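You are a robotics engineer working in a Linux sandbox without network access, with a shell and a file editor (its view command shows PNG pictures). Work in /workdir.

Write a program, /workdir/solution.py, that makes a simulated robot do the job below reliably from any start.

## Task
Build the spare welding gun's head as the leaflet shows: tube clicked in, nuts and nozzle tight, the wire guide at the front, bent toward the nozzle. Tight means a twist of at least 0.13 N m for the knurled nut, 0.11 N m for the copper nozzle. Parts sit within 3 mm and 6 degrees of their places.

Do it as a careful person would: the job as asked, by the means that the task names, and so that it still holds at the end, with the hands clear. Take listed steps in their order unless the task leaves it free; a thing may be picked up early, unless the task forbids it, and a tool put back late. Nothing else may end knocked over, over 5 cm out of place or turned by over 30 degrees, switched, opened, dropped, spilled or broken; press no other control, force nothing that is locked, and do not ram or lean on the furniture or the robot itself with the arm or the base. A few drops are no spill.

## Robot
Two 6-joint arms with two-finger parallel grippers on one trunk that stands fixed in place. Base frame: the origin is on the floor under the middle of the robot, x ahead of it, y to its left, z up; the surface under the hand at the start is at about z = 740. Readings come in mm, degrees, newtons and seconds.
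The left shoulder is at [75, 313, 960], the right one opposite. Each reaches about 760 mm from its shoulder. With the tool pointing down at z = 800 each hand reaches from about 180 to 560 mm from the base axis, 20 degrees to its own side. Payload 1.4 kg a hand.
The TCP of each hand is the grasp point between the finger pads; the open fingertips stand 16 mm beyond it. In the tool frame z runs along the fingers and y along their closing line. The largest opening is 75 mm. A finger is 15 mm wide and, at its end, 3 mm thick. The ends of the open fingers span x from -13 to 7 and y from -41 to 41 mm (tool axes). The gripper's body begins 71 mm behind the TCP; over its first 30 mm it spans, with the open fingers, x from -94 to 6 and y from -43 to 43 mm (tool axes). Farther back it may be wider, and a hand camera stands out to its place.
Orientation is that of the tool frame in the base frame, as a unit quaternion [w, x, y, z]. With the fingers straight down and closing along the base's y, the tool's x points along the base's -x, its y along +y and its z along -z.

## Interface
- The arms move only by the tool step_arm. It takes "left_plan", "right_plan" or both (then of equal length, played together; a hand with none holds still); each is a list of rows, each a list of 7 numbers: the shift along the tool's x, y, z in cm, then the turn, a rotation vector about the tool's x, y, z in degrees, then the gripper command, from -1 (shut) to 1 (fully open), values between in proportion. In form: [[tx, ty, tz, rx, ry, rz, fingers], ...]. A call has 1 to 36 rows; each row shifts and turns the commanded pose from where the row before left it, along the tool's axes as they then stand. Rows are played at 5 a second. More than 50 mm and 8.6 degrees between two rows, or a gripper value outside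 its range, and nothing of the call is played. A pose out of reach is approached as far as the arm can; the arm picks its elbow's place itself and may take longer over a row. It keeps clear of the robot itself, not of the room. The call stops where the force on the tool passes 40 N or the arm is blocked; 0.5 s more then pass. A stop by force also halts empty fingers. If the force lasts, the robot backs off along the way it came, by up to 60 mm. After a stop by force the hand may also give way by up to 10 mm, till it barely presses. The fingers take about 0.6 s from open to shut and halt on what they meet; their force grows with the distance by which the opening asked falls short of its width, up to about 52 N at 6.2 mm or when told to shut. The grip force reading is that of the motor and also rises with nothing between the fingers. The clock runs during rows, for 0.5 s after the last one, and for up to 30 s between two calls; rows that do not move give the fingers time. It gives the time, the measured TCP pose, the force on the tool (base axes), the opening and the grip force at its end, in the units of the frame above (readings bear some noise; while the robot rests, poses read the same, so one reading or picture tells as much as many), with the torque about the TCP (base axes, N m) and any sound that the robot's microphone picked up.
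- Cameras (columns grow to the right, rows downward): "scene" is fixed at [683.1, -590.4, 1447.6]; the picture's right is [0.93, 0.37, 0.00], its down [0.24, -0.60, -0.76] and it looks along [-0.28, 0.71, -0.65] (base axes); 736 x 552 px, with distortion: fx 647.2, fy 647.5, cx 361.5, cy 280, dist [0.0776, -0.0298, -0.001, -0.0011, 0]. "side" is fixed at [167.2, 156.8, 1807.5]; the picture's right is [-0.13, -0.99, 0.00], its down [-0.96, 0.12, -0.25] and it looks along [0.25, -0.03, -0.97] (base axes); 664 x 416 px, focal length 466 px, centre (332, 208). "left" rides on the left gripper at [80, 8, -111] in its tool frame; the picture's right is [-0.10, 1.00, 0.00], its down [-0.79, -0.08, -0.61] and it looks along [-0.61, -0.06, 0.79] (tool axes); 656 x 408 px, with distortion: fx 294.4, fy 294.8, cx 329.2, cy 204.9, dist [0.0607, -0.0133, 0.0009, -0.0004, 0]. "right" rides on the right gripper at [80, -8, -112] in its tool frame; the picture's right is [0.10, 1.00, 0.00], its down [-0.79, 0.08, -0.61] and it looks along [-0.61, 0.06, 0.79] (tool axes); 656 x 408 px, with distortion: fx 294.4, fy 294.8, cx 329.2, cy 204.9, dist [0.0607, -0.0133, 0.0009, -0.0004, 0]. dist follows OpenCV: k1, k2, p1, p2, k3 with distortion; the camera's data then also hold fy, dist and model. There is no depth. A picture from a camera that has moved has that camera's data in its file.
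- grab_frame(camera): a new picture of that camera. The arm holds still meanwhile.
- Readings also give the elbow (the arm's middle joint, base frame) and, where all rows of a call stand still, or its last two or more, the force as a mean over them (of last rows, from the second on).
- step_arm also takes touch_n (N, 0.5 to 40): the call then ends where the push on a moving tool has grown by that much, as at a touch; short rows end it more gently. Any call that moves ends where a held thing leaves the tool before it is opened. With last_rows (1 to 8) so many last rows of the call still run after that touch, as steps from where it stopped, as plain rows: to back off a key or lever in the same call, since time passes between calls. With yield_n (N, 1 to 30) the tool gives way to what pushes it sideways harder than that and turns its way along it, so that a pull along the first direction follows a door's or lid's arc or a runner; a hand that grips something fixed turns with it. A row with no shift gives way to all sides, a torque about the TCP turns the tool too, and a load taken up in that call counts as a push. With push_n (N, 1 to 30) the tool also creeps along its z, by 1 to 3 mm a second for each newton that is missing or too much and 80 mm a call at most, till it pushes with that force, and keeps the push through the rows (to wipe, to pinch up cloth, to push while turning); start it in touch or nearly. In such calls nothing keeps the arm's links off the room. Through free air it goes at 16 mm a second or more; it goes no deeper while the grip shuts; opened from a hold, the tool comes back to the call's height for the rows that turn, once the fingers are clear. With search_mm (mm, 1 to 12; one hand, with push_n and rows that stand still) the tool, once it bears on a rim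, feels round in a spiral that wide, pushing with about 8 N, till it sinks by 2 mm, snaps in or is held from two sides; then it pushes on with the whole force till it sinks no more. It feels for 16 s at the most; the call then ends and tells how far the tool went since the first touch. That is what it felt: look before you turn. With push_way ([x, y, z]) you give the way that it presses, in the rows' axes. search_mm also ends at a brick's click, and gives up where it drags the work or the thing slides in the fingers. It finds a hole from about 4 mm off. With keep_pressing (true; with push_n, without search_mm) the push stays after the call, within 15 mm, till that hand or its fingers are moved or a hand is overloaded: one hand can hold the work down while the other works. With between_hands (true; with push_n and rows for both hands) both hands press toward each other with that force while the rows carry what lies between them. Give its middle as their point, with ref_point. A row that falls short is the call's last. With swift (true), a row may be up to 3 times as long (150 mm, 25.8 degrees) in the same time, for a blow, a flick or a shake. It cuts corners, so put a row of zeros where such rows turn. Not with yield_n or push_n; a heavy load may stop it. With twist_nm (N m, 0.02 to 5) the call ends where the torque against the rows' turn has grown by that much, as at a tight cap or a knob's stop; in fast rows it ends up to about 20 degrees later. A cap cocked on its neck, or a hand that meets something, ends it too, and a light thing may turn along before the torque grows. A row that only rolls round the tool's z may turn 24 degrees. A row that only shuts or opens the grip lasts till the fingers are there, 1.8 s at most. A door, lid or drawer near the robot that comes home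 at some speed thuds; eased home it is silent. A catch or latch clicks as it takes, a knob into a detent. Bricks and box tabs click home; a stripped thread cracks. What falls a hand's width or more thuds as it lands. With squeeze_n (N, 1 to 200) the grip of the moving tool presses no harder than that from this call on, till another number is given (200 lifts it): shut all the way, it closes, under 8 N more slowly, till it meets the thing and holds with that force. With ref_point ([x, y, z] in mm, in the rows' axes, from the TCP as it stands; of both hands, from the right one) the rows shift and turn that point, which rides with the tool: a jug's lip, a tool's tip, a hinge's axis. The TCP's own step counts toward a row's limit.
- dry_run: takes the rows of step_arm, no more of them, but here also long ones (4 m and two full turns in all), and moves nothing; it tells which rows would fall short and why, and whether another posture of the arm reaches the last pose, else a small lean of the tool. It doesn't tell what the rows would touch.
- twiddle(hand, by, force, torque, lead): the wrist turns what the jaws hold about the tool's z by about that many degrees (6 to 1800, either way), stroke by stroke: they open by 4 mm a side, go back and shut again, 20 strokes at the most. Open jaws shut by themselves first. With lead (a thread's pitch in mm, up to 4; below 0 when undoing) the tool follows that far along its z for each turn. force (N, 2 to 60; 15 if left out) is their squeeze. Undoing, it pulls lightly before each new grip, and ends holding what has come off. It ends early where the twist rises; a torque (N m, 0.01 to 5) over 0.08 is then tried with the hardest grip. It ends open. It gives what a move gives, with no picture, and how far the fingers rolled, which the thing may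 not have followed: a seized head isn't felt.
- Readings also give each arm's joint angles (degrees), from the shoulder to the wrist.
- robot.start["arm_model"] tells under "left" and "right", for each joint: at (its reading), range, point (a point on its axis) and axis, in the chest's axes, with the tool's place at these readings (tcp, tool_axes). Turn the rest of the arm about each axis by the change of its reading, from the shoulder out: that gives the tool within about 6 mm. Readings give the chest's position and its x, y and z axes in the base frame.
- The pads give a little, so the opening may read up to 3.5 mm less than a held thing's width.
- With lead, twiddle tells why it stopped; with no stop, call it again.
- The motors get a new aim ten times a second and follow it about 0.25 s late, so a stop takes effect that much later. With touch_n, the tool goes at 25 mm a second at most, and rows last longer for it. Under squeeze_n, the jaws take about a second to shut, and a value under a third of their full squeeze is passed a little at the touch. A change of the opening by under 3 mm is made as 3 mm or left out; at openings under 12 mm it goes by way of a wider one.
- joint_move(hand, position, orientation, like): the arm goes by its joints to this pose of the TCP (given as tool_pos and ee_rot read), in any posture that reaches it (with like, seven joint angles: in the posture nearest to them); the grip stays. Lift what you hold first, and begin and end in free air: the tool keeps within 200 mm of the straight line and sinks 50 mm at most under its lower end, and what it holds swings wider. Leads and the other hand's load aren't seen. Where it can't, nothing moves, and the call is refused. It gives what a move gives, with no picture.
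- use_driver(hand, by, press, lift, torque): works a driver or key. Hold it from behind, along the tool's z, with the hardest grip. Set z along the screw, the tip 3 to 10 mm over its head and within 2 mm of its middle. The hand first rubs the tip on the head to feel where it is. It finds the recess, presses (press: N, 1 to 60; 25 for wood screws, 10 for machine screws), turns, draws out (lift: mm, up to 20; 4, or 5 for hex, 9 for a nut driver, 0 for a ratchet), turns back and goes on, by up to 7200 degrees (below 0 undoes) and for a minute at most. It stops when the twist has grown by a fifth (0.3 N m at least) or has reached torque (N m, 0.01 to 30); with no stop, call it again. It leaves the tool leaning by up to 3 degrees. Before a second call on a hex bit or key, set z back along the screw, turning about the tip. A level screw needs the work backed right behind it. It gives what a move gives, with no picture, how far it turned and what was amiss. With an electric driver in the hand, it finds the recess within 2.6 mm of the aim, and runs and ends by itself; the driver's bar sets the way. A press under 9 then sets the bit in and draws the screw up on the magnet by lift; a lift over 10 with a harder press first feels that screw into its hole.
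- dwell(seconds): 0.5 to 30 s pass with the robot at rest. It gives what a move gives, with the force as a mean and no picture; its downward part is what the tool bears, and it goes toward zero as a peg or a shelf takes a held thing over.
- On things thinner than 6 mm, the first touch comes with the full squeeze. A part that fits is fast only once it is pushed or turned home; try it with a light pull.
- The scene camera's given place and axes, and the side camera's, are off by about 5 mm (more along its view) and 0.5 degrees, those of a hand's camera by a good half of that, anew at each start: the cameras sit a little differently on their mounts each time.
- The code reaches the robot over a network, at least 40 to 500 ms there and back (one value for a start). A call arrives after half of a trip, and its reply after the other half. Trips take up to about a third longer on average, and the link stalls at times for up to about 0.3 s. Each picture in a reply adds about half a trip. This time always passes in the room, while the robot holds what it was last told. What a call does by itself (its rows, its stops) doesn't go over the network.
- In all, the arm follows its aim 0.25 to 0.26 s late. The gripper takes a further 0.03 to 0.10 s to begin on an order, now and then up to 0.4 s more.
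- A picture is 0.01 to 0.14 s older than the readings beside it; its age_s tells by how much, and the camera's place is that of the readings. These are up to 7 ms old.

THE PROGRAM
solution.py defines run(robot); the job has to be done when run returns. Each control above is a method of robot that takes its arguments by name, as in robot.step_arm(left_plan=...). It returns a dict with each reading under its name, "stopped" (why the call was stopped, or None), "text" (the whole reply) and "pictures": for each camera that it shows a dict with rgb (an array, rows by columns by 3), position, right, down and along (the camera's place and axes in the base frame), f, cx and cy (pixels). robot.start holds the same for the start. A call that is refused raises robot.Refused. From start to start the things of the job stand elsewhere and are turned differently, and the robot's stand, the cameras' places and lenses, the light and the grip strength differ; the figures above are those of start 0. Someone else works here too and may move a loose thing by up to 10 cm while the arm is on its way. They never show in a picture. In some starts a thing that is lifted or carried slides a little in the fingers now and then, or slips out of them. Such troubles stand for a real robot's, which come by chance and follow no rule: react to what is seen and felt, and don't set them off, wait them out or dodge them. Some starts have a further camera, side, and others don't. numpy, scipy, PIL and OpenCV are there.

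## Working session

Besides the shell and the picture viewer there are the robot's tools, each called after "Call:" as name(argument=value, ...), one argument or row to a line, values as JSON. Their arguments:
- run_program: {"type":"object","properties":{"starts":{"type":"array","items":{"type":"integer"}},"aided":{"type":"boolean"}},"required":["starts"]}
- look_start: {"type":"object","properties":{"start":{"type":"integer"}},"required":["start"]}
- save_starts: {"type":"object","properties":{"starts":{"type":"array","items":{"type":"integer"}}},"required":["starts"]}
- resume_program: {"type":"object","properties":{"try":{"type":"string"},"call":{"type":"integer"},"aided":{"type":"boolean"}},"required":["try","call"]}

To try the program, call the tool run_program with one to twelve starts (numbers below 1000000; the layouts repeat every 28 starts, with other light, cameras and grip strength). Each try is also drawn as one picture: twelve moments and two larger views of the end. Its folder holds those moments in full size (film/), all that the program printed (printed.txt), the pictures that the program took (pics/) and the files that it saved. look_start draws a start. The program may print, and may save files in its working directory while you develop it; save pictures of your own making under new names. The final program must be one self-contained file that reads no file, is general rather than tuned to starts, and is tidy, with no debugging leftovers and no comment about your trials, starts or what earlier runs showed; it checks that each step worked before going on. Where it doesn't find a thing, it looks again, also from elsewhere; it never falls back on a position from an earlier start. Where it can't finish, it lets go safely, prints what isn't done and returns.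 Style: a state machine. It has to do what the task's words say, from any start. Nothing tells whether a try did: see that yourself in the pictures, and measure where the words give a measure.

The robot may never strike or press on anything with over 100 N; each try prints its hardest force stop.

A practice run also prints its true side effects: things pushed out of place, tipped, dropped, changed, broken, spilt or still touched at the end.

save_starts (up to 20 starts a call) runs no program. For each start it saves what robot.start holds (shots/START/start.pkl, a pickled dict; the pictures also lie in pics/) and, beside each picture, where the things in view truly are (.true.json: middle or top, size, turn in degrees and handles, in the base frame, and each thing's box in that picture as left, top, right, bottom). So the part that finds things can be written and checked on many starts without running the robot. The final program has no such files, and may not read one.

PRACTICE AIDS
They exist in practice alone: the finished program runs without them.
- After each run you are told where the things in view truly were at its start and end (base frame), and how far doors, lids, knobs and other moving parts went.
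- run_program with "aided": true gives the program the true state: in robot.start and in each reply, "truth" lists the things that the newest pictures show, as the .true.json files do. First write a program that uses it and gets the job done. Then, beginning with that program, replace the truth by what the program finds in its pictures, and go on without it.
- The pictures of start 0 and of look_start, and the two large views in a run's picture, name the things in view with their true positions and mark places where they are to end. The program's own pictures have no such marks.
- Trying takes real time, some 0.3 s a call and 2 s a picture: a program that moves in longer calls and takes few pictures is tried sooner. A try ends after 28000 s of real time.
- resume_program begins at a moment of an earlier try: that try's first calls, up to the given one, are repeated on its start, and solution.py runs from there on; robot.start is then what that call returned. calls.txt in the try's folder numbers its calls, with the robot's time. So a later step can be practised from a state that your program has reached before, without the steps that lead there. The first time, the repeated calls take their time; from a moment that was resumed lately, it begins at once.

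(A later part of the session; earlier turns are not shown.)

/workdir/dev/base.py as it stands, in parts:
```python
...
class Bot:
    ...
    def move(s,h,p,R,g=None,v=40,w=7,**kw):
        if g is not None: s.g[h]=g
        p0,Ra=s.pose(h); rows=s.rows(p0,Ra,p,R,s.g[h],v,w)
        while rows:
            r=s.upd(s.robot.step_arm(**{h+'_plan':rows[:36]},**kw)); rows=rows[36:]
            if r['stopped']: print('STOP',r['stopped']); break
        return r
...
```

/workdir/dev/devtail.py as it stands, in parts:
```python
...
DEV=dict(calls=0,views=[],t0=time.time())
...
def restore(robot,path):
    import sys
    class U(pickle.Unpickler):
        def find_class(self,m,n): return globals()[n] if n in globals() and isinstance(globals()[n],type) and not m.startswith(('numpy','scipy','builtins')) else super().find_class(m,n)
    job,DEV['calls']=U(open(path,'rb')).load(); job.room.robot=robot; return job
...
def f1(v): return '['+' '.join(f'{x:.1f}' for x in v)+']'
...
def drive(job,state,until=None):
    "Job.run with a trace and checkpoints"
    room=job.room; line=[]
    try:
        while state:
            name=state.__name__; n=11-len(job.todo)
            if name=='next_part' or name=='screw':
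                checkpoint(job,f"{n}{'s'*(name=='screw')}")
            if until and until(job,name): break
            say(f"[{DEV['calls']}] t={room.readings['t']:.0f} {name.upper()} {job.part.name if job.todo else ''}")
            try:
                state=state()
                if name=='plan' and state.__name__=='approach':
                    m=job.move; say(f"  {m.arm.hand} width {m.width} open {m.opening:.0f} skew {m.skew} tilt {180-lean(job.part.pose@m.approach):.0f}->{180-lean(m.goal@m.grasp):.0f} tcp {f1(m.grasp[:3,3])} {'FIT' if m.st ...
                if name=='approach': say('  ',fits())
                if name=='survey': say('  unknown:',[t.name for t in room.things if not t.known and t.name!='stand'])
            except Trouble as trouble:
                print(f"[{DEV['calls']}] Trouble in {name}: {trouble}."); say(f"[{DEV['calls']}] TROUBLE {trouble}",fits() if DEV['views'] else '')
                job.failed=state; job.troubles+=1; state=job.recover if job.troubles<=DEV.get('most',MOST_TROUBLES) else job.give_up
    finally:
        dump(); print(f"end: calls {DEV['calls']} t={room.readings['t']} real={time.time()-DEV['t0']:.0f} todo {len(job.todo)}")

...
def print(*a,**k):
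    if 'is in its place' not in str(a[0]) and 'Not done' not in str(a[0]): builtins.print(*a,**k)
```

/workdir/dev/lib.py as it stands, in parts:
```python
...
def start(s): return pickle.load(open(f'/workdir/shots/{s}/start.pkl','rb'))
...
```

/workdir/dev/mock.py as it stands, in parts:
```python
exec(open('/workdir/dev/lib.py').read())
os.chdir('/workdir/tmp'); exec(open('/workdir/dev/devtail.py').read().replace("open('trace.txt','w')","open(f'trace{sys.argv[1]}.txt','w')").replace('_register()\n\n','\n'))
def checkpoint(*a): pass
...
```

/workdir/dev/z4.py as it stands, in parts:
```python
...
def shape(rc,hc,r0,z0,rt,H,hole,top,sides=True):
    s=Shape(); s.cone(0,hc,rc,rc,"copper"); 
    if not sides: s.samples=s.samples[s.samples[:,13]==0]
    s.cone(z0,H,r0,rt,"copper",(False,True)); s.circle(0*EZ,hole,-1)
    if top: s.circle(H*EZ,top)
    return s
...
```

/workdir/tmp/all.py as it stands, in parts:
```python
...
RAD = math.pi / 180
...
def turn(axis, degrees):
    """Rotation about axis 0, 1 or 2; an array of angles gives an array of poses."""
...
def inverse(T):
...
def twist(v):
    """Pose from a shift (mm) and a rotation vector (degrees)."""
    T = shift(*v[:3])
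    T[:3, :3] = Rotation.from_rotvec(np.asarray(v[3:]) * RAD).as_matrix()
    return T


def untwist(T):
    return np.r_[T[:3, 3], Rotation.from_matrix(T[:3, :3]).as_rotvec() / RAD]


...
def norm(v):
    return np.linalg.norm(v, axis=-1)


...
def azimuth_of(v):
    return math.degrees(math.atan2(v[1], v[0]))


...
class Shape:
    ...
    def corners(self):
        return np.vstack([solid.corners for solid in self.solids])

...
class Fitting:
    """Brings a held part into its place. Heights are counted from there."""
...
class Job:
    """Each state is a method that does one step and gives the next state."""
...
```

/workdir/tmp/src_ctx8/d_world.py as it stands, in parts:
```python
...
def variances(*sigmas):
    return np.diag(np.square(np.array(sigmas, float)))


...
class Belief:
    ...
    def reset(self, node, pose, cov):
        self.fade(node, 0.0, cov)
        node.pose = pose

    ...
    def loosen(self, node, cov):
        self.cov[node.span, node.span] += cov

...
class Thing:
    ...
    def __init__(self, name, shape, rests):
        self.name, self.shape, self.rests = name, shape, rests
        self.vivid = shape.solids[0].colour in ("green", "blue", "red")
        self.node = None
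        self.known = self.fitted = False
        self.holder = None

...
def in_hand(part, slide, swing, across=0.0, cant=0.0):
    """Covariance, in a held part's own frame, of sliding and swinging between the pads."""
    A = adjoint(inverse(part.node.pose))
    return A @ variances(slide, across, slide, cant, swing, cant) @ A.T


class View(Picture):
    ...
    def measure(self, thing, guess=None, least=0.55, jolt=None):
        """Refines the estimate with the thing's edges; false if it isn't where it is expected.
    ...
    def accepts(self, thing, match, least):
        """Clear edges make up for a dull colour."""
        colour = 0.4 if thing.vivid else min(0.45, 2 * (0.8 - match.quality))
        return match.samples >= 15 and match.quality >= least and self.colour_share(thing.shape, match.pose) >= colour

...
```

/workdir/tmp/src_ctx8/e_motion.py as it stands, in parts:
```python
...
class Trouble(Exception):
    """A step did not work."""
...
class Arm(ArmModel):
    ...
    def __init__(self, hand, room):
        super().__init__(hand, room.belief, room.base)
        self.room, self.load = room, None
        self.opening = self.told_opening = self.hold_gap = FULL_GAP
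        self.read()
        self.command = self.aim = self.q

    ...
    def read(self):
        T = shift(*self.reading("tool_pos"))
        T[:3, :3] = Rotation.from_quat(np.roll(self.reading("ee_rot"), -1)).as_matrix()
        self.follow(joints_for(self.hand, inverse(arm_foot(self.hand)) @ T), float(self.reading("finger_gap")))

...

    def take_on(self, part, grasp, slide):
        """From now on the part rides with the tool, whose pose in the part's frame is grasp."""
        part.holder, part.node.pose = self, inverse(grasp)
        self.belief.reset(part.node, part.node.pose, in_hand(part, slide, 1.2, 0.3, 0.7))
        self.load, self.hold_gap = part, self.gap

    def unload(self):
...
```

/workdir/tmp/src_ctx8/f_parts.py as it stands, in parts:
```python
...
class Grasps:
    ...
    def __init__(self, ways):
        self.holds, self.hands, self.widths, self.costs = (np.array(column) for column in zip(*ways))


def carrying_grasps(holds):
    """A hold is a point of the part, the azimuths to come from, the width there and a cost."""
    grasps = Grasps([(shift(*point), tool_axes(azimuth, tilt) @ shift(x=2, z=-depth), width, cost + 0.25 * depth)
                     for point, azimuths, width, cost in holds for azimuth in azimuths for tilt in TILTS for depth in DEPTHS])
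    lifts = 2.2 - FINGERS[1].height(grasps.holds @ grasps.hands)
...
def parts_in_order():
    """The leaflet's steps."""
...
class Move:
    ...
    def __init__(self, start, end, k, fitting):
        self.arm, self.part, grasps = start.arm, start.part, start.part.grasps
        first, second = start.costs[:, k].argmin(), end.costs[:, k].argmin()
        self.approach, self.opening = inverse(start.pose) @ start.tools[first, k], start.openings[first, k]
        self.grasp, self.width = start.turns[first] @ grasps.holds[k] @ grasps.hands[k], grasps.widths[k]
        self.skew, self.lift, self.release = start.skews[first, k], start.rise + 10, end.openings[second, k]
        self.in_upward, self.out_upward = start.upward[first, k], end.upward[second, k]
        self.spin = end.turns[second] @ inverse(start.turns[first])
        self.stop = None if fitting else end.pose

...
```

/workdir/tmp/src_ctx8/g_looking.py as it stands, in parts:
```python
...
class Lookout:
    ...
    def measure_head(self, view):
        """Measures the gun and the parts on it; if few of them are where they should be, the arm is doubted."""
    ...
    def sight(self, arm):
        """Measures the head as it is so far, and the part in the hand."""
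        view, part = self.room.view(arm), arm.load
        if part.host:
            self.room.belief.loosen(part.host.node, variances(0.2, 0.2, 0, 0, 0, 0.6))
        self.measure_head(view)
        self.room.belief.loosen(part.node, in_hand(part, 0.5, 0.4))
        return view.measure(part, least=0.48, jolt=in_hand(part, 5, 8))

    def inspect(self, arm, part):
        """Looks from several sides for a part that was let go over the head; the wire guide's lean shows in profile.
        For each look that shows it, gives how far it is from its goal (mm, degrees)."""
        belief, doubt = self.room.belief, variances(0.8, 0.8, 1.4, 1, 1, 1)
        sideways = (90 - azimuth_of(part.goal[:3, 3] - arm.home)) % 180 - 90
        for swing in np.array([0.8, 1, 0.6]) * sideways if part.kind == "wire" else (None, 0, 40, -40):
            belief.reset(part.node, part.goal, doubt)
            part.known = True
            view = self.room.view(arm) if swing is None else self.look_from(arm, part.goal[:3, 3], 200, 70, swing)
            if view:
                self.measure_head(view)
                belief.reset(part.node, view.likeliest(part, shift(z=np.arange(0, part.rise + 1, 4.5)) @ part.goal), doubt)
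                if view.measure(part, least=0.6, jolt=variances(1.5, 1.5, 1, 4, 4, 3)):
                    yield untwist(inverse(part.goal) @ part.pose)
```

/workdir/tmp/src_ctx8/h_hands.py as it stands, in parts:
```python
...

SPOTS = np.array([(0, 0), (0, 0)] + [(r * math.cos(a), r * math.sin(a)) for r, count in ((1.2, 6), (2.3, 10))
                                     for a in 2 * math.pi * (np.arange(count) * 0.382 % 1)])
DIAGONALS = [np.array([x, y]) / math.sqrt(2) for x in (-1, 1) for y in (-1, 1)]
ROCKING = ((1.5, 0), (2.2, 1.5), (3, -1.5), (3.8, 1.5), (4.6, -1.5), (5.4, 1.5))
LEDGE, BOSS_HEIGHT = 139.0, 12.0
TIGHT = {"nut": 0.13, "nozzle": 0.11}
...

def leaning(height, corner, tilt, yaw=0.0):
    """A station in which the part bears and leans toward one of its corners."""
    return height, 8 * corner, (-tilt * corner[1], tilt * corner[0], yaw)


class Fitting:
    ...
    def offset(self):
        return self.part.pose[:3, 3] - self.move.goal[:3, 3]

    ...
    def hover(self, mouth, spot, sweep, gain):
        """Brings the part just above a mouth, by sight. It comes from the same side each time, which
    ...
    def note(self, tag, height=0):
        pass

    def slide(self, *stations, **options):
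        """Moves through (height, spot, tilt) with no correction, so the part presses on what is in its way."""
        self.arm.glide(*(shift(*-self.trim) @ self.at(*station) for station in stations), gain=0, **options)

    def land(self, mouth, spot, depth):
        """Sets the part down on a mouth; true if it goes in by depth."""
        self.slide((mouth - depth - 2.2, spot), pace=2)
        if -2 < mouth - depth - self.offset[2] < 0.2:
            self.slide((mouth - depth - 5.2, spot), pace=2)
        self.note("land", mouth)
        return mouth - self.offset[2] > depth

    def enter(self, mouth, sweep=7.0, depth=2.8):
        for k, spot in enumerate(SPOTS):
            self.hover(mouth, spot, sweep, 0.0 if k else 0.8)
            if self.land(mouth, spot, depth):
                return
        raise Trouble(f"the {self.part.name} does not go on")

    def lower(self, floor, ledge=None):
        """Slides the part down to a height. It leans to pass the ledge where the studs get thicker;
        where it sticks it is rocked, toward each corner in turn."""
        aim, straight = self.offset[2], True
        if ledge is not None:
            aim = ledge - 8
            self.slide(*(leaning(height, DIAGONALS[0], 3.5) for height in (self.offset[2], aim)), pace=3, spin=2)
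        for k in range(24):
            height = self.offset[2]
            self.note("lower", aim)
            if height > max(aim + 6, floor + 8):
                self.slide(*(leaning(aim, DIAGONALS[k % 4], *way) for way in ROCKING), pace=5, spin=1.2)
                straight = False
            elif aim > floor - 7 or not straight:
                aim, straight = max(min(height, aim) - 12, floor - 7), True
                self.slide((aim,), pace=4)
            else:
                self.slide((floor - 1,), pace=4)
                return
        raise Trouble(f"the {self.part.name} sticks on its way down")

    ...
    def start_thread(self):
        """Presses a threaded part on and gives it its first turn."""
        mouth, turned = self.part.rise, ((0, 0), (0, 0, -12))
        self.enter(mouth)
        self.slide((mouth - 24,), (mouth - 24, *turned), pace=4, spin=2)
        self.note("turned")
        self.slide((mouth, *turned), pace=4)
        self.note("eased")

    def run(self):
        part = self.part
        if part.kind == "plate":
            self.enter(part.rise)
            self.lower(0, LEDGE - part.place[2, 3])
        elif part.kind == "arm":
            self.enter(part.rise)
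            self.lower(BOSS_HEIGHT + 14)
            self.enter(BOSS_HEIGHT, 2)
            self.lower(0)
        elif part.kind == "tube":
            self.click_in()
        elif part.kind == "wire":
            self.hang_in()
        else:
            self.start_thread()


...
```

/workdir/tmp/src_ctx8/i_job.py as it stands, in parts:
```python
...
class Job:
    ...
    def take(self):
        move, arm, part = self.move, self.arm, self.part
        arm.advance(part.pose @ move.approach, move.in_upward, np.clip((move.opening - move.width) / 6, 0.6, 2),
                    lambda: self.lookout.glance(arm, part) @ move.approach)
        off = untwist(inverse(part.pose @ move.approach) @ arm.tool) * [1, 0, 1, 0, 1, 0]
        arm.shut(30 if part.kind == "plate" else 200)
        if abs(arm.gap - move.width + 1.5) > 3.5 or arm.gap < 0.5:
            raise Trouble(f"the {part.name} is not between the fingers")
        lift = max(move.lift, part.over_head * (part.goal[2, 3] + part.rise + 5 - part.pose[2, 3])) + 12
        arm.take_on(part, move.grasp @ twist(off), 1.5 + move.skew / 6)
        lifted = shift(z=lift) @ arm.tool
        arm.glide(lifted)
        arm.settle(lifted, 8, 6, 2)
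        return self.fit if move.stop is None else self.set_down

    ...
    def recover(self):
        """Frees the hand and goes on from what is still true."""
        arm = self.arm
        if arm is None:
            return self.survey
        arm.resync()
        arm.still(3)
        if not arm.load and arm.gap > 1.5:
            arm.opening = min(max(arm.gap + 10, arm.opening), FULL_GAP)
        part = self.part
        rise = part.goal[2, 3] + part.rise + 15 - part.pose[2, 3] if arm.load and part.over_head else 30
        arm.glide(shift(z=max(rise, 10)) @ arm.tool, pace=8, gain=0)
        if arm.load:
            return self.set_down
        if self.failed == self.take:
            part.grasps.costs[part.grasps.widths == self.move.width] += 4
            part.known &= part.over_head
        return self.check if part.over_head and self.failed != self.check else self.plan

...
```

```bash
cd /workdir; python - <<'E'
import re
def sub(p,a,b):
    s=open(p).read(); assert s.count(a)==1,(p,a,s.count(a)); open(p,'w').write(s.replace(a,b))
H='src/h_hands.py'
sub(H,'''SPOTS = np.array([(0, 0), (0, 0)] + [(r * math.cos(a), r * math.sin(a)) for r, count in ((1.2, 6), (2.3, 10))
                                     for a in 2 * math.pi * (np.arange(count) * 0.382 % 1)])
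DIAGONALS = [np.array([x, y]) / math.sqrt(2) for x in (-1, 1) for y in (-1, 1)]
''','''SPOTS = np.mgrid[-6:6.1:0.3, -6:6.1:0.3].reshape(2, -1).T
DIAGONALS = [np.array([x, y]) / math.sqrt(2) for y in (-1, 1) for x in (-1, 1)]
''')
sub(H,'''LEDGE, BOSS_HEIGHT = 139.0, 12.0''','''LEDGE, BOSS_HEIGHT, INSIDE = 139.0, 12.0, 3.4''')
sub(H,'''def leaning(height, corner, tilt, yaw=0.0):
    """A station in which the part bears and leans toward one of its corners."""
    return height, 8 * corner, (-tilt * corner[1], tilt * corner[0], yaw)''','''def leaning(height, corner, tilt, yaw=0.0, push=8.0):
    """A station in which the part leans, and is pushed, toward one of its corners."""
    return height, push * corner, (-tilt * corner[1], tilt * corner[0], yaw)''')
sub(H,'''    def enter(self, mouth, sweep=7.0, depth=2.8):
        for k, spot in enumerate(SPOTS):
            self.hover(mouth, spot, sweep, 0.0 if k else 0.8)
            if self.land(mouth, spot, depth):
                return
        raise Trouble(f"the {self.part.name} does not go on")
''','''    def enter(self, mouth, depth=INSIDE):
        """Tries the likeliest spot that is left, allowing for the way in which the part drifts as it comes down.
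        The camera errs most along its line of sight."""
        sight = SPOTS @ turn(2, azimuth_of((self.part.pose - self.arm.camera)[:2, 3]))[:2, :2]
        odds, drift = (1 + norm(sight / (1.6, 0.9)) ** 2) ** -2, np.zeros(2)
        for k in range(20):
            spot = SPOTS[odds.argmax()]
            self.hover(mouth, spot - drift, 7, 0.0 if k else 0.8)
            if self.land(mouth, spot - drift, depth):
                return
            drift += (self.offset[:2] - spot) / (k + 2)
            odds *= 1 - 0.9 * np.exp(-norm(SPOTS - self.offset[:2]) ** 2)
        raise Trouble(f"the {self.part.name} does not go on")

    def hook_on(self, mouth):
        """The ring fits the boss too closely to be aimed at it. So it is set down askew, with one corner
        hanging beside the boss, and drawn back until that corner catches and the ring drops."""
        for corner in DIAGONALS * 2:
            self.hover(mouth, np.zeros(2), 2, 0.7)
            self.slide(*(leaning(mouth + z, corner, 6, push=push) for z, push in ((4, 5), (-7, 5), (-8, -8), (-12, -5))),
                       pace=3, spin=2)
            self.note("hook", mouth)
            if mouth - self.offset[2] > INSIDE:
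                return
        raise Trouble(f"the {self.part.name} does not go onto the boss")
''')
sub(H,"self.enter(BOSS_HEIGHT, 2)","self.hook_on(BOSS_HEIGHT)")
sub(H,"for k in range(24):\n            height","for k in range(18):\n            height")
sub(H,'''        self.note("turned")
        self.slide((mouth, *turned), pace=4)
        self.note("eased")
''','''        self.note("turned")
        if norm(self.offset[:2]) > 3.5 or mouth - self.offset[2] < INSIDE:
            raise Trouble(f"the {self.part.name} has missed its thread")
        self.slide((mouth, *turned), pace=4)
        self.note("eased")
''')
D='src/d_world.py'
sub(D,'''        self.vivid = shape.solids[0].colour in ("green", "blue", "red")
''','''        self.vivid = shape.solids[0].colour in ("green", "blue", "red")
        self.shiny = any(solid.colour in ("grey", "brass") for solid in shape.solids)
''')
sub(D,'''        """Clear edges make up for a dull colour."""
        colour = 0.4 if thing.vivid else min(0.45, 2 * (0.8 - match.quality))''','''        """On shiny metal, clear edges make up for a lack of colour."""
        colour = min(0.45, 2.5 * (0.82 - match.quality)) if thing.shiny else 0.4''')
M='src/e_motion.py'
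sub(M,'''        self.room, self.load = room, None
''','''        self.room, self.load, self.grip = room, None, None
''')
sub(M,'''    def take_on(self, part, grasp, slide):
        """From now on the part rides with the tool, whose pose in the part's frame is grasp."""
        part.holder, part.node.pose = self, inverse(grasp)
        self.belief.reset(part.node, part.node.pose, in_hand(part, slide, 1.2, 0.3, 0.7))
        self.load, self.hold_gap = part, self.gap
''','''    def take_on(self, part, grasp):
        """From now on the part rides with the tool, whose pose in the part's frame is grasp."""
        part.holder, self.load, self.hold_gap = self, part, self.gap
        part.node.pose = self.grip = inverse(grasp)
''')
G='src/g_looking.py'
sub(G,'''        """Measures the head as it is so far, and the part in the hand."""
        view, part = self.room.view(arm), arm.load
        if part.host:
            self.room.belief.loosen(part.host.node, variances(0.2, 0.2, 0, 0, 0, 0.6))
        self.measure_head(view)
        self.room.belief.loosen(part.node, in_hand(part, 0.5, 0.4))
        return view.measure(part, least=0.48, jolt=in_hand(part, 5, 8))
''','''        """Measures the head as it is so far, and the part in the hand. All pictures of that part have the same
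        errors, so each is weighed on its own against the grip, which is revised only after a slip."""
        view, part, belief = self.room.view(arm), arm.load, self.room.belief
        if part.host:
            belief.loosen(part.host.node, variances(0.2, 0.2, 0, 0, 0, 0.6))
        self.measure_head(view)
        last = part.node.pose
        belief.reset(part.node, arm.grip, in_hand(part, 1.7, 0.8, 0.6, 0.7))
        if not view.measure(part, least=0.48, jolt=in_hand(part, 5, 8)):
            part.node.pose = last
        if norm(untwist(inverse(arm.grip) @ part.node.pose).reshape(2, 3)).max() > 2:
            arm.grip = part.node.pose
''')
sub(G,"if view.measure(part, least=0.6, jolt","if view.measure(part, least=0.64, jolt")
J='src/i_job.py'
sub(J,"arm.take_on(part, move.grasp @ twist(off), 1.5 + move.skew / 6)","arm.take_on(part, move.grasp @ twist(off))")
sub(J,'''        if arm.load:
            return self.set_down
        if self.failed == self.take:
            part.grasps.costs[part.grasps.widths == self.move.width] += 4
            part.known &= part.over_head
''','''        if self.failed in (self.take, self.fit):
            part.grasps.avoid(self.move.index)
        if arm.load:
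            return self.set_down
        if self.failed == self.take:
            part.known &= part.over_head
''')
P='src/f_parts.py'
sub(P,'''        self.holds, self.hands, self.widths, self.costs = (np.array(column) for column in zip(*ways))
''','''        self.holds, self.hands, self.widths, self.costs = (np.array(column) for column in zip(*ways))

    def avoid(self, k):
        """Makes a grasp that has failed dearer, and those like it."""
        alike = self.hands[:, :3, 2] @ self.hands[k, :3, 2] > math.cos(13 * RAD)
        self.costs += (self.widths == self.widths[k]) * (3 + 3 * alike)
''')
sub(P,"        self.skew, self.lift, self.release = start.skews[first, k], start.rise + 10, end.openings[second, k]","        self.index, self.lift, self.release = k, start.rise + 10, end.openings[second, k]")
sub('dev/devtail.py',"skew {m.skew} ","")
E
grep -n "skews" src/*.py; grep -n "skew\|take_on" dev/mock.py dev/rob.py; cat dev/g3.py
```

```text
src/f_parts.py:101:        skews, extras = np.tile(styles, (len(part.turns), 1)).T[..., None]
src/f_parts.py:102:        self.tools = pose @ self.turns[:, None] @ grasps.holds @ turn(2, skews) @ grasps.hands
src/f_parts.py:104:        self.skews = np.broadcast_to(np.abs(skews), self.openings.shape)
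src/f_parts.py:106:        self.own = self.skews / 6 + 1.5 * (extras < 10) + (tilts / 32) ** 2 + fitting * 14 * ramp(tilts, 32, 52)
src/f_parts.py:110:        able &= (self.skews == 0) | (grasps.widths < 50)
def T(room,tag):
    room.call('grab_frame',camera='scene'); print(tag,'|',tru(room,'guide arm'),'|',tru(room,'wire guide'))
def note2(self,tag,h=0):
    _note(self,tag,h)
    if tag not in('hover',): T(self.arm.room,tag+f1(self.offset))
Fitting.note=note2
def run(robot):
    job=restore(robot,'/workdir/runs/037_start0/ck_10.pkl'); room=job.room
    drive(job,job.next_part,lambda j,n:n=='check'); T(room,'away')
    checkpoint(job,'a'); room.view(job.arm)
    for arm,swing in ((job.arm,0),(job.arm,40),(job.arm,-40)):
        job.lookout.look_from(arm,job.part.goal[:3,3]+[0,0,20],200,70,swing)
    dump()
```

```bash
cd /workdir; sed -i 's/        self.skews = np.broadcast_to(np.abs(skews), self.openings.shape)/        skews = np.broadcast_to(np.abs(skews), self.openings.shape)/; s/self.own = self.skews/self.own = skews/; s/able &= (self.skews == 0)/able \&= (skews == 0)/' src/f_parts.py
cat >> dev/devtail.py <<'E'

def freshen(job):
    new={p.name:p for p in parts_in_order()}
    for t in job.room.things:
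        if t.name in new: t.shape=new[t.name].shape
        t.shiny=any(s.colour in('grey','brass') for s in t.shape.solids)
    return job
def which(robot,run):
    for d in __import__('glob').glob(f'/workdir/runs/{run:03d}_start*'):
        for c in __import__('glob').glob(d+'/ck_*.pkl'):
            try: job=restore(robot,c)
            except Exception: continue
            if abs(job.room.readings['t']-robot.start['t'])<3 and norm(np.array(job.room.readings['left_tool_pos'])-robot.start['left_tool_pos'])+norm(np.array(job.room.readings['right_tool_pos'])-robot.start['right_tool_pos'])<8:
                print('restored',c); return freshen(job)
E
cat > dev/h1.py <<'E'
DEV['most']=2
def screw(self):
    part=self.part; part.fast=part.fitted=True; self.room.belief.reset(part.node,part.pose,variances(.4,.4,.4,.3,.3,1)); self.todo.pop(0); return self.next_part
Job.screw=screw
_hook=Fitting.hook_on
def hook(self,mouth):
    for k in range(8):
        corner=DIAGONALS[k%4]
        self.hover(mouth,np.zeros(2),2,0.7)
        self.slide(*(leaning(mouth + z, corner, 6, push=push) for z, push in ((4, 5), (-7, 5), (-8, -8), (-12, -5))),pace=3, spin=2)
        self.note("hook",mouth); print('hook',k%4,f1(self.offset-[0,0,mouth]))
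        self.slide((mouth-3,),(mouth+10,),pace=4)
    _hook(self,mouth)
Fitting.hook_on=hook
_thread=Fitting.start_thread
def thread(self):
    for k in range(3):
        c=DEV['calls']; self.enter(self.part.rise); print('enter',DEV['calls']-c,f1(self.offset)); self.slide((self.part.rise+14,),pace=4)
    _thread(self)
Fitting.start_thread=thread
def run(robot):
    job=freshen(restore(robot,'/workdir/runs/043_start11/ck_8.pkl'))
    drive(job,job.next_part,lambda j,n:len(j.todo)<2)
E
dev/mk.sh h1.py
```

```text
2254 solution.py
```

Call:
resume_program(
  try="043_start11",
  call=281,
  aided=true,
)

```text
start 11: the program ran to its end; ended at 613 s after 147 calls; force stops 0; side effects: none; picture: runs/044_start11/film.png
truly, at the start (base frame, mm): collimator lens middle [653.0, -18.0, 746.0], turned 64.0 degrees; focus lens middle [568.0, 278.0, 746.0], turned 32.0 degrees; seal frame middle [355.0, 5.0, 744.0], turned 109.0 degrees; cover glass middle [447.0, 303.0, 746.0], turned 73.0 degrees; front plate middle [441.0, 147.0, 752.0], turned -169.0 degrees; guide arm middle [499.0, -72.0, 746.0], turned -125.0 degrees; wire guide middle [611.0, -182.0, 800.0], turned -90.0 degrees; knurled nut middle [532.0, 173.0, 750.0], turned -68.0 degrees; knurled nut middle [420.0, -24.0, 750.0], turned -116.0 degrees; scale tube middle [533.0, -182.0, 783.0], turned -90.0 degrees; copper nozzle middle [330.0, -111.0, 758.0], turned -102.0 degrees
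truly, at the end (base frame, mm): collimator lens middle [548.0, 67.0, 828.0], turned 90.0 degrees; focus lens middle [548.0, 68.0, 840.0], turned 90.0 degrees; seal frame middle [548.0, 68.0, 850.0], turned 90.0 degrees; cover glass middle [548.0, 68.0, 861.0], turned 90.0 degrees; front plate middle [548.0, 68.0, 879.0], turned -90.0 degrees; guide arm middle [533.0, 68.0, 885.0], turned -91.0 degrees; wire guide middle [611.0, -182.0, 800.0], turned -90.0 degrees; knurled nut middle [548.0, 42.0, 894.0], turned -78.0 degrees; knurled nut middle [548.0, 94.0, 894.0], turned -144.0 degrees; scale tube middle [548.0, 68.0, 909.0], turned -104.0 degrees; copper nozzle middle [548.0, 68.0, 958.0], turned -76.0 degrees; gun leaflet middle [830.0, 29.0, 873.0], turned -85.0 degrees; blue work t-shirt middle [546.0, -559.0, 777.0], its own corners (two of the hem, then the upper outer ends) [[447.0, -599.0, 742.0], [540.0, -525.0, 743.0], [455.0, -445.0, 741.0], [498.0, -615.0, 741.0]], the middle of its top edge [653.0, -456.0, 742.0], 14% lying open
hook 0 [1.4 1.4 -9.8]
hook 1 [-0.1 2.1 0.0]
hook 2 [1.3 2.1 -0.1]
hook 3 [-1.4 -0.5 -3.1]
hook 0 [0.7 1.6 -9.8]
hook 1 [-0.4 2.6 0.1]
hook 2 [1.0 1.2 -0.4]
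hook 3 [0.7 2.9 0.3]
enter 12 [-0.1 -0.8 3.7]
enter 4 [0.5 -0.8 3.3]
enter 3 [0.7 -0.7 3.9]
end: calls 428 t=613.4 real=1120 todo 1
```

```bash
cd /workdir; ls; wc -l src/*; cat dev/mk.sh; ls dev; ls runs | tail -20
```

```text
dev
pics
runs
shots
solution.py
src
start0
tmp
  162 src/a_geometry.py
  333 src/b_shapes.py
  164 src/c_vision.py
  312 src/d_world.py
  272 src/e_motion.py
  215 src/f_parts.py
  189 src/g_looking.py
  251 src/h_hands.py
  198 src/i_job.py
 2096 total
#!/bin/bash
# mk.sh [tail.py]: solution.py = src/*.py + devtail + tail
cd /workdir; cat src/*.py ${1:+dev/devtail.py dev/$1} > solution.py; python -c "import ast;ast.parse(open('solution.py').read())" && wc -l solution.py
a1.py
a2.py
a3.py
base.py
c1.py
c2.py
c3.py
c4.py
c5.py
c6.py
c7.py
devtail.py
e1.py
e2.py
e3.py
f1.py
f2.py
fr1.py
fr2.py
full.py
g1.py
g2.py
g3.py
g4.py
g5.py
g6.py
g7.py
geo.py
h1.py
k1.py
k2.py
k3.py
k4.py
kinfit.py
kp.py
l1.py
l2.py
l3.py
ledge.py
lf.py
lg.py
lib.py
mk.sh
mock.py
n1.py
n2.py
n3.py
n4.py
n5.py
n6.py
noscrew.py
p1.py
p2.py
p3.py
rob.py
s1.py
short.py
show.py
t1.py
t2.py
t3.py
vis0.py
w1.py
w2.py
w3.py
w4.py
x1.py
x2.py
x3.py
x4.py
x5.py
x6.py
x7.py
y1.py
y2.py
y3.py
y4.py
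y5.py
y6.py
z1.py
z10.py
z2.py
z3.py
z4.py
z5.py
z6.py
z7.py
z8.py
z9.py
037_start14
037_start3
037_start4
038_start0
039_start0
040_start0
041_start0
042_start1
042_start22
042_start4
042_start7
043_start1
043_start11
043_start15
043_start2
043_start22
043_start4
043_start5
043_start9
044_start11
```

```bash
cd /workdir; cat src/h_hands.py
```

```text
# ---------------------------------------------------------------------------------------------
# Fitting a held part, and turning a threaded one
# ---------------------------------------------------------------------------------------------

SPOTS = np.mgrid[-6:6.1:0.3, -6:6.1:0.3].reshape(2, -1).T
DIAGONALS = [np.array([x, y]) / math.sqrt(2) for y in (-1, 1) for x in (-1, 1)]
ROCKING = ((1.5, 0), (2.2, 1.5), (3, -1.5), (3.8, 1.5), (4.6, -1.5), (5.4, 1.5))
LEDGE, BOSS_HEIGHT, INSIDE = 139.0, 12.0, 3.4
TIGHT = {"nut": 0.13, "nozzle": 0.11}
PUSHES, DRAW = (10, 16, 22, 28), 3.0
KNURLS = {"nut": (15.5, 20), "nozzle": (2, 22)}


def leaning(height, corner, tilt, yaw=0.0, push=8.0):
    """A station in which the part leans, and is pushed, toward one of its corners."""
    return height, push * corner, (-tilt * corner[1], tilt * corner[0], yaw)


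class Fitting:
    """Brings a held part into its place. Heights are counted from there."""

    def __init__(self, lookout, move):
        self.lookout, self.move, self.arm, self.part = lookout, move, move.arm, move.part

    def at(self, height, spot=(0, 0), tilt=(0, 0, 0)):
        """The tool's pose that puts the part there."""
        goal = self.move.goal
        middle = goal[:3, 3]
        return twist([*middle + (*spot, height), *tilt]) @ shift(*-middle) @ goal @ inverse(self.part.node.pose)

    @property
    def offset(self):
        return self.part.pose[:3, 3] - self.move.goal[:3, 3]

    def feasible(self):
        """Whether the hand, as the part now lies in it, can go all the way."""
        q = self.arm.joints(np.array([self.at(height) for height in (0, self.part.rise + 10)]))
        points = self.lookout.room.obstacles()
        gaps = [shape.clearance(poses, points, 5) for shape, poses in self.arm.bodies(q, self.arm.gap)[:-1]]
        return joint_room(q).min() > 1 and np.min(gaps) > -1.5

    def hover(self, mouth, spot, sweep, gain):
        """Brings the part just above a mouth, by sight. It comes from the same side each time, which
        takes up the play of the joints. What it still misses by is kept as the trim of the next moves."""
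        away = self.move.goal[:2, 3] - self.arm.home[:2]
        side = spot + sweep * np.array([-away[1], away[0]]) / norm(away)
        for _ in range(4):
            self.arm.glide(*(self.at(mouth + z, s) for z, s in ((10, spot), (10, side), (8, spot), (4, spot))), pace=6, gain=gain)
            self.lookout.sight(self.arm)
            off, gain = self.offset - (*spot, mouth + 4), 0.7
            self.trim = off * [0.4, 0.4, 1]
            self.note("hover", mouth)
            if norm(off[:2]) < 0.9 and abs(off[2]) < 3:
                return

    def note(self, tag, height=0):
        pass

    def slide(self, *stations, **options):
        """Moves through (height, spot, tilt) with no correction, so the part presses on what is in its way."""
        self.arm.glide(*(shift(*-self.trim) @ self.at(*station) for station in stations), gain=0, **options)

    def land(self, mouth, spot, depth):
        """Sets the part down on a mouth; true if it goes in by depth."""
        self.slide((mouth - depth - 2.2, spot), pace=2)
        if -2 < mouth - depth - self.offset[2] < 0.2:
            self.slide((mouth - depth - 5.2, spot), pace=2)
        self.note("land", mouth)
        return mouth - self.offset[2] > depth

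    def enter(self, mouth, depth=INSIDE):
        """Tries the likeliest spot that is left, allowing for the way in which the part drifts as it comes down.
        The camera errs most along its line of sight."""
        sight = SPOTS @ turn(2, azimuth_of((self.part.pose - self.arm.camera)[:2, 3]))[:2, :2]
        odds, drift = (1 + norm(sight / (1.6, 0.9)) ** 2) ** -2, np.zeros(2)
        for k in range(20):
            spot = SPOTS[odds.argmax()]
            self.hover(mouth, spot - drift, 7, 0.0 if k else 0.8)
            if self.land(mouth, spot - drift, depth):
                return
            drift += (self.offset[:2] - spot) / (k + 2)
            odds *= 1 - 0.9 * np.exp(-norm(SPOTS - self.offset[:2]) ** 2)
        raise Trouble(f"the {self.part.name} does not go on")

    def hook_on(self, mouth):
        """The ring fits the boss too closely to be aimed at it. So it is set down askew, with one corner
        hanging beside the boss, and drawn back until that corner catches and the ring drops."""
        for corner in DIAGONALS * 2:
            self.hover(mouth, np.zeros(2), 2, 0.7)
            self.slide(*(leaning(mouth + z, corner, 6, push=push) for z, push in ((4, 5), (-7, 5), (-8, -8), (-12, -5))),
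                       pace=3, spin=2)
            self.note("hook", mouth)
            if mouth - self.offset[2] > INSIDE:
                return
        raise Trouble(f"the {self.part.name} does not go onto the boss")

    def lower(self, floor, ledge=None):
        """Slides the part down to a height. It leans to pass the ledge where the studs get thicker;
        where it sticks it is rocked, toward each corner in turn."""
        aim, straight = self.offset[2], True
        if ledge is not None:
            aim = ledge - 8
            self.slide(*(leaning(height, DIAGONALS[0], 3.5) for height in (self.offset[2], aim)), pace=3, spin=2)
        for k in range(18):
            height = self.offset[2]
            self.note("lower", aim)
            if height > max(aim + 6, floor + 8):
                self.slide(*(leaning(aim, DIAGONALS[k % 4], *way) for way in ROCKING), pace=5, spin=1.2)
                straight = False
            elif aim > floor - 7 or not straight:
                aim, straight = max(min(height, aim) - 12, floor - 7), True
                self.slide((aim,), pace=4)
            else:
                self.slide((floor - 1,), pace=4)
                return
        raise Trouble(f"the {self.part.name} sticks on its way down")

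    def holds_fast(self):
        """A light pull, which lifts a loose part out."""
        self.slide((22,), pace=4)
        self.note("pull")
        if self.offset[2] > 8:
            return False
        self.slide((0,), pace=4)
        return True

    def click_in(self):
        for _ in range(3):
            self.enter(self.part.rise)
            self.lower(0)
            if self.arm.press(self.part.pose[:3, 3], PUSHES) or self.holds_fast():
                return
        raise Trouble(f"the {self.part.name} does not click in")

    def creep(self, start, stop, height, spot):
        """Takes the aim from one height toward another in small steps, until the part has passed a height."""
        way = np.sign(stop - start)
        for aim in np.arange(start, stop, 2.5 * way):
            self.slide((aim, spot), pace=3)
            self.note("creep", aim)
            if way * (self.offset[2] - height) > 0:
                return True
        return False

    def hang_in(self):
        """The wire guide tips the guide arm as far as the play of its ring allows. So it is lifted again, which
        lets the arm lie flat, and draws the arm forward until the ring bears on the boss, before it is let down."""
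        self.enter(self.part.rise, depth=5.5)
        middle = ((self.part.place - self.move.goal)[0, 3], 0)
        self.slide((9, middle, (3, 0, 0)), (-2, middle, (3, 0, 0)), pace=3, spin=2)
        self.note("in")
        for _ in range(3):
            self.creep(2, 20, self.offset[2] + 3.5, middle)
            socket, lifted = apply(self.part.pose, 10 * EZ), self.offset[2]
            self.arm.bear(socket, -DRAW * EY)
            self.note("drawn")
            seated = self.creep(lifted - 2, -12, 1.0, middle)
            self.arm.bear(socket, (0.7 if seated else 1) * DRAW * EY)
            self.note("eased")
            if seated:
                return
        raise Trouble(f"the {self.part.name} sticks in its socket")

    def start_thread(self):
        """Presses a threaded part on and gives it its first turn."""
        mouth, turned = self.part.rise, ((0, 0), (0, 0, -12))
        self.enter(mouth)
        self.slide((mouth - 24,), (mouth - 24, *turned), pace=4, spin=2)
        self.note("turned")
        if norm(self.offset[:2]) > 3.5 or mouth - self.offset[2] < INSIDE:
            raise Trouble(f"the {self.part.name} has missed its thread")
        self.slide((mouth, *turned), pace=4)
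        self.note("eased")

    def run(self):
        part = self.part
        if part.kind == "plate":
            self.enter(part.rise)
            self.lower(0, LEDGE - part.place[2, 3])
        elif part.kind == "arm":
            self.enter(part.rise)
            self.lower(BOSS_HEIGHT + 14)
            self.hook_on(BOSS_HEIGHT)
            self.lower(0)
        elif part.kind == "tube":
            self.click_in()
        elif part.kind == "wire":
            self.hang_in()
        else:
            self.start_thread()


class Screwing:
    """Turns a threaded part clockwise, in the longest strokes that one of the hands can make.
    The open hand swings back at a height that is clear, and dips to grip."""

    DIP = 3.5

    def __init__(self, room, part):
        self.part, grasps, choices = part, turning_grasps(*KNURLS[part.kind]), []
        for arm in room.arms:
            reach = Reach(arm, part, grasps, part.goal, 0, SWINGING)
            reach.test()
            worst = reach.costs
            for steps in range(1, 10):
                worst = np.maximum(worst, np.roll(reach.costs, -steps, 0))
                choices.append((worst.min() + 40 / steps, arm, reach, steps, *np.unravel_index(worst.argmin(), worst.shape)))
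        cost, self.arm, reach, steps, last, k = min(choices, key=lambda choice: choice[0])
        if not np.isfinite(cost):
            raise Trouble(f"neither hand can turn the {part.name}")
        self.grasp = shift(z=-self.DIP) @ part.turns[last] @ grasps.holds[k] @ grasps.hands[k]
        self.arc, self.width, self.opening = 15.0 * steps, grasps.widths[k], reach.openings[last, k]
        self.upward = reach.upward[(last + steps) % len(part.turns), k]
        self.angle = self.arc

    def at(self, angle, lift=0.0):
        return self.part.goal @ shift(z=lift) @ turn(2, angle) @ self.grasp

    def swing(self, angle, hop=0.0, **options):
        """Moves round the part's axis, higher by hop on the way."""
        angles = np.linspace(self.angle, angle, 2 + int(abs(angle - self.angle) / 10))[1:]
        stopped = self.arm.glide(*(self.at(a, hop * (a != angle)) for a in angles), gain=0, **options)
        self.angle = angle + heading(inverse(self.at(angle) @ inverse(self.grasp)) @ self.arm.tool @ inverse(self.grasp)) * bool(stopped)
        return stopped or ""

    def stroke(self, torque):
        """Takes a new grip and turns; gives the angle turned and whether the torque ended it."""
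        arm = self.arm
        arm.opening = self.opening
        if self.angle < self.arc:
            self.swing(self.arc, self.DIP)
        arm.settle(self.at(self.arc), 2.0, 1.5, 2)
        arm.shut(200)
        if abs(arm.gap - self.width + 1.5) > 3.5:
            raise Trouble(f"the {self.part.name} is not between the fingers")
        stopped = self.swing(0.0, -6.0, twist_nm=torque)
        if stopped and "torque" not in stopped:
            raise Trouble(f"the hand lost the {self.part.name} or was stopped while turning it")
        return self.arc - self.angle, bool(stopped)

    def run(self):
        """Spins the part down, tightens it, and proves that it then bears more than the twist asked."""
        for _ in range(int(4500 / self.arc)):
            if self.stroke(0.1)[1]:
                self.stroke(0.2)
                angle, stopped = self.stroke(TIGHT[self.part.kind] + 0.02)
                if stopped and angle < 30:
                    return
        raise Trouble(f"the {self.part.name} does not get tight")
```

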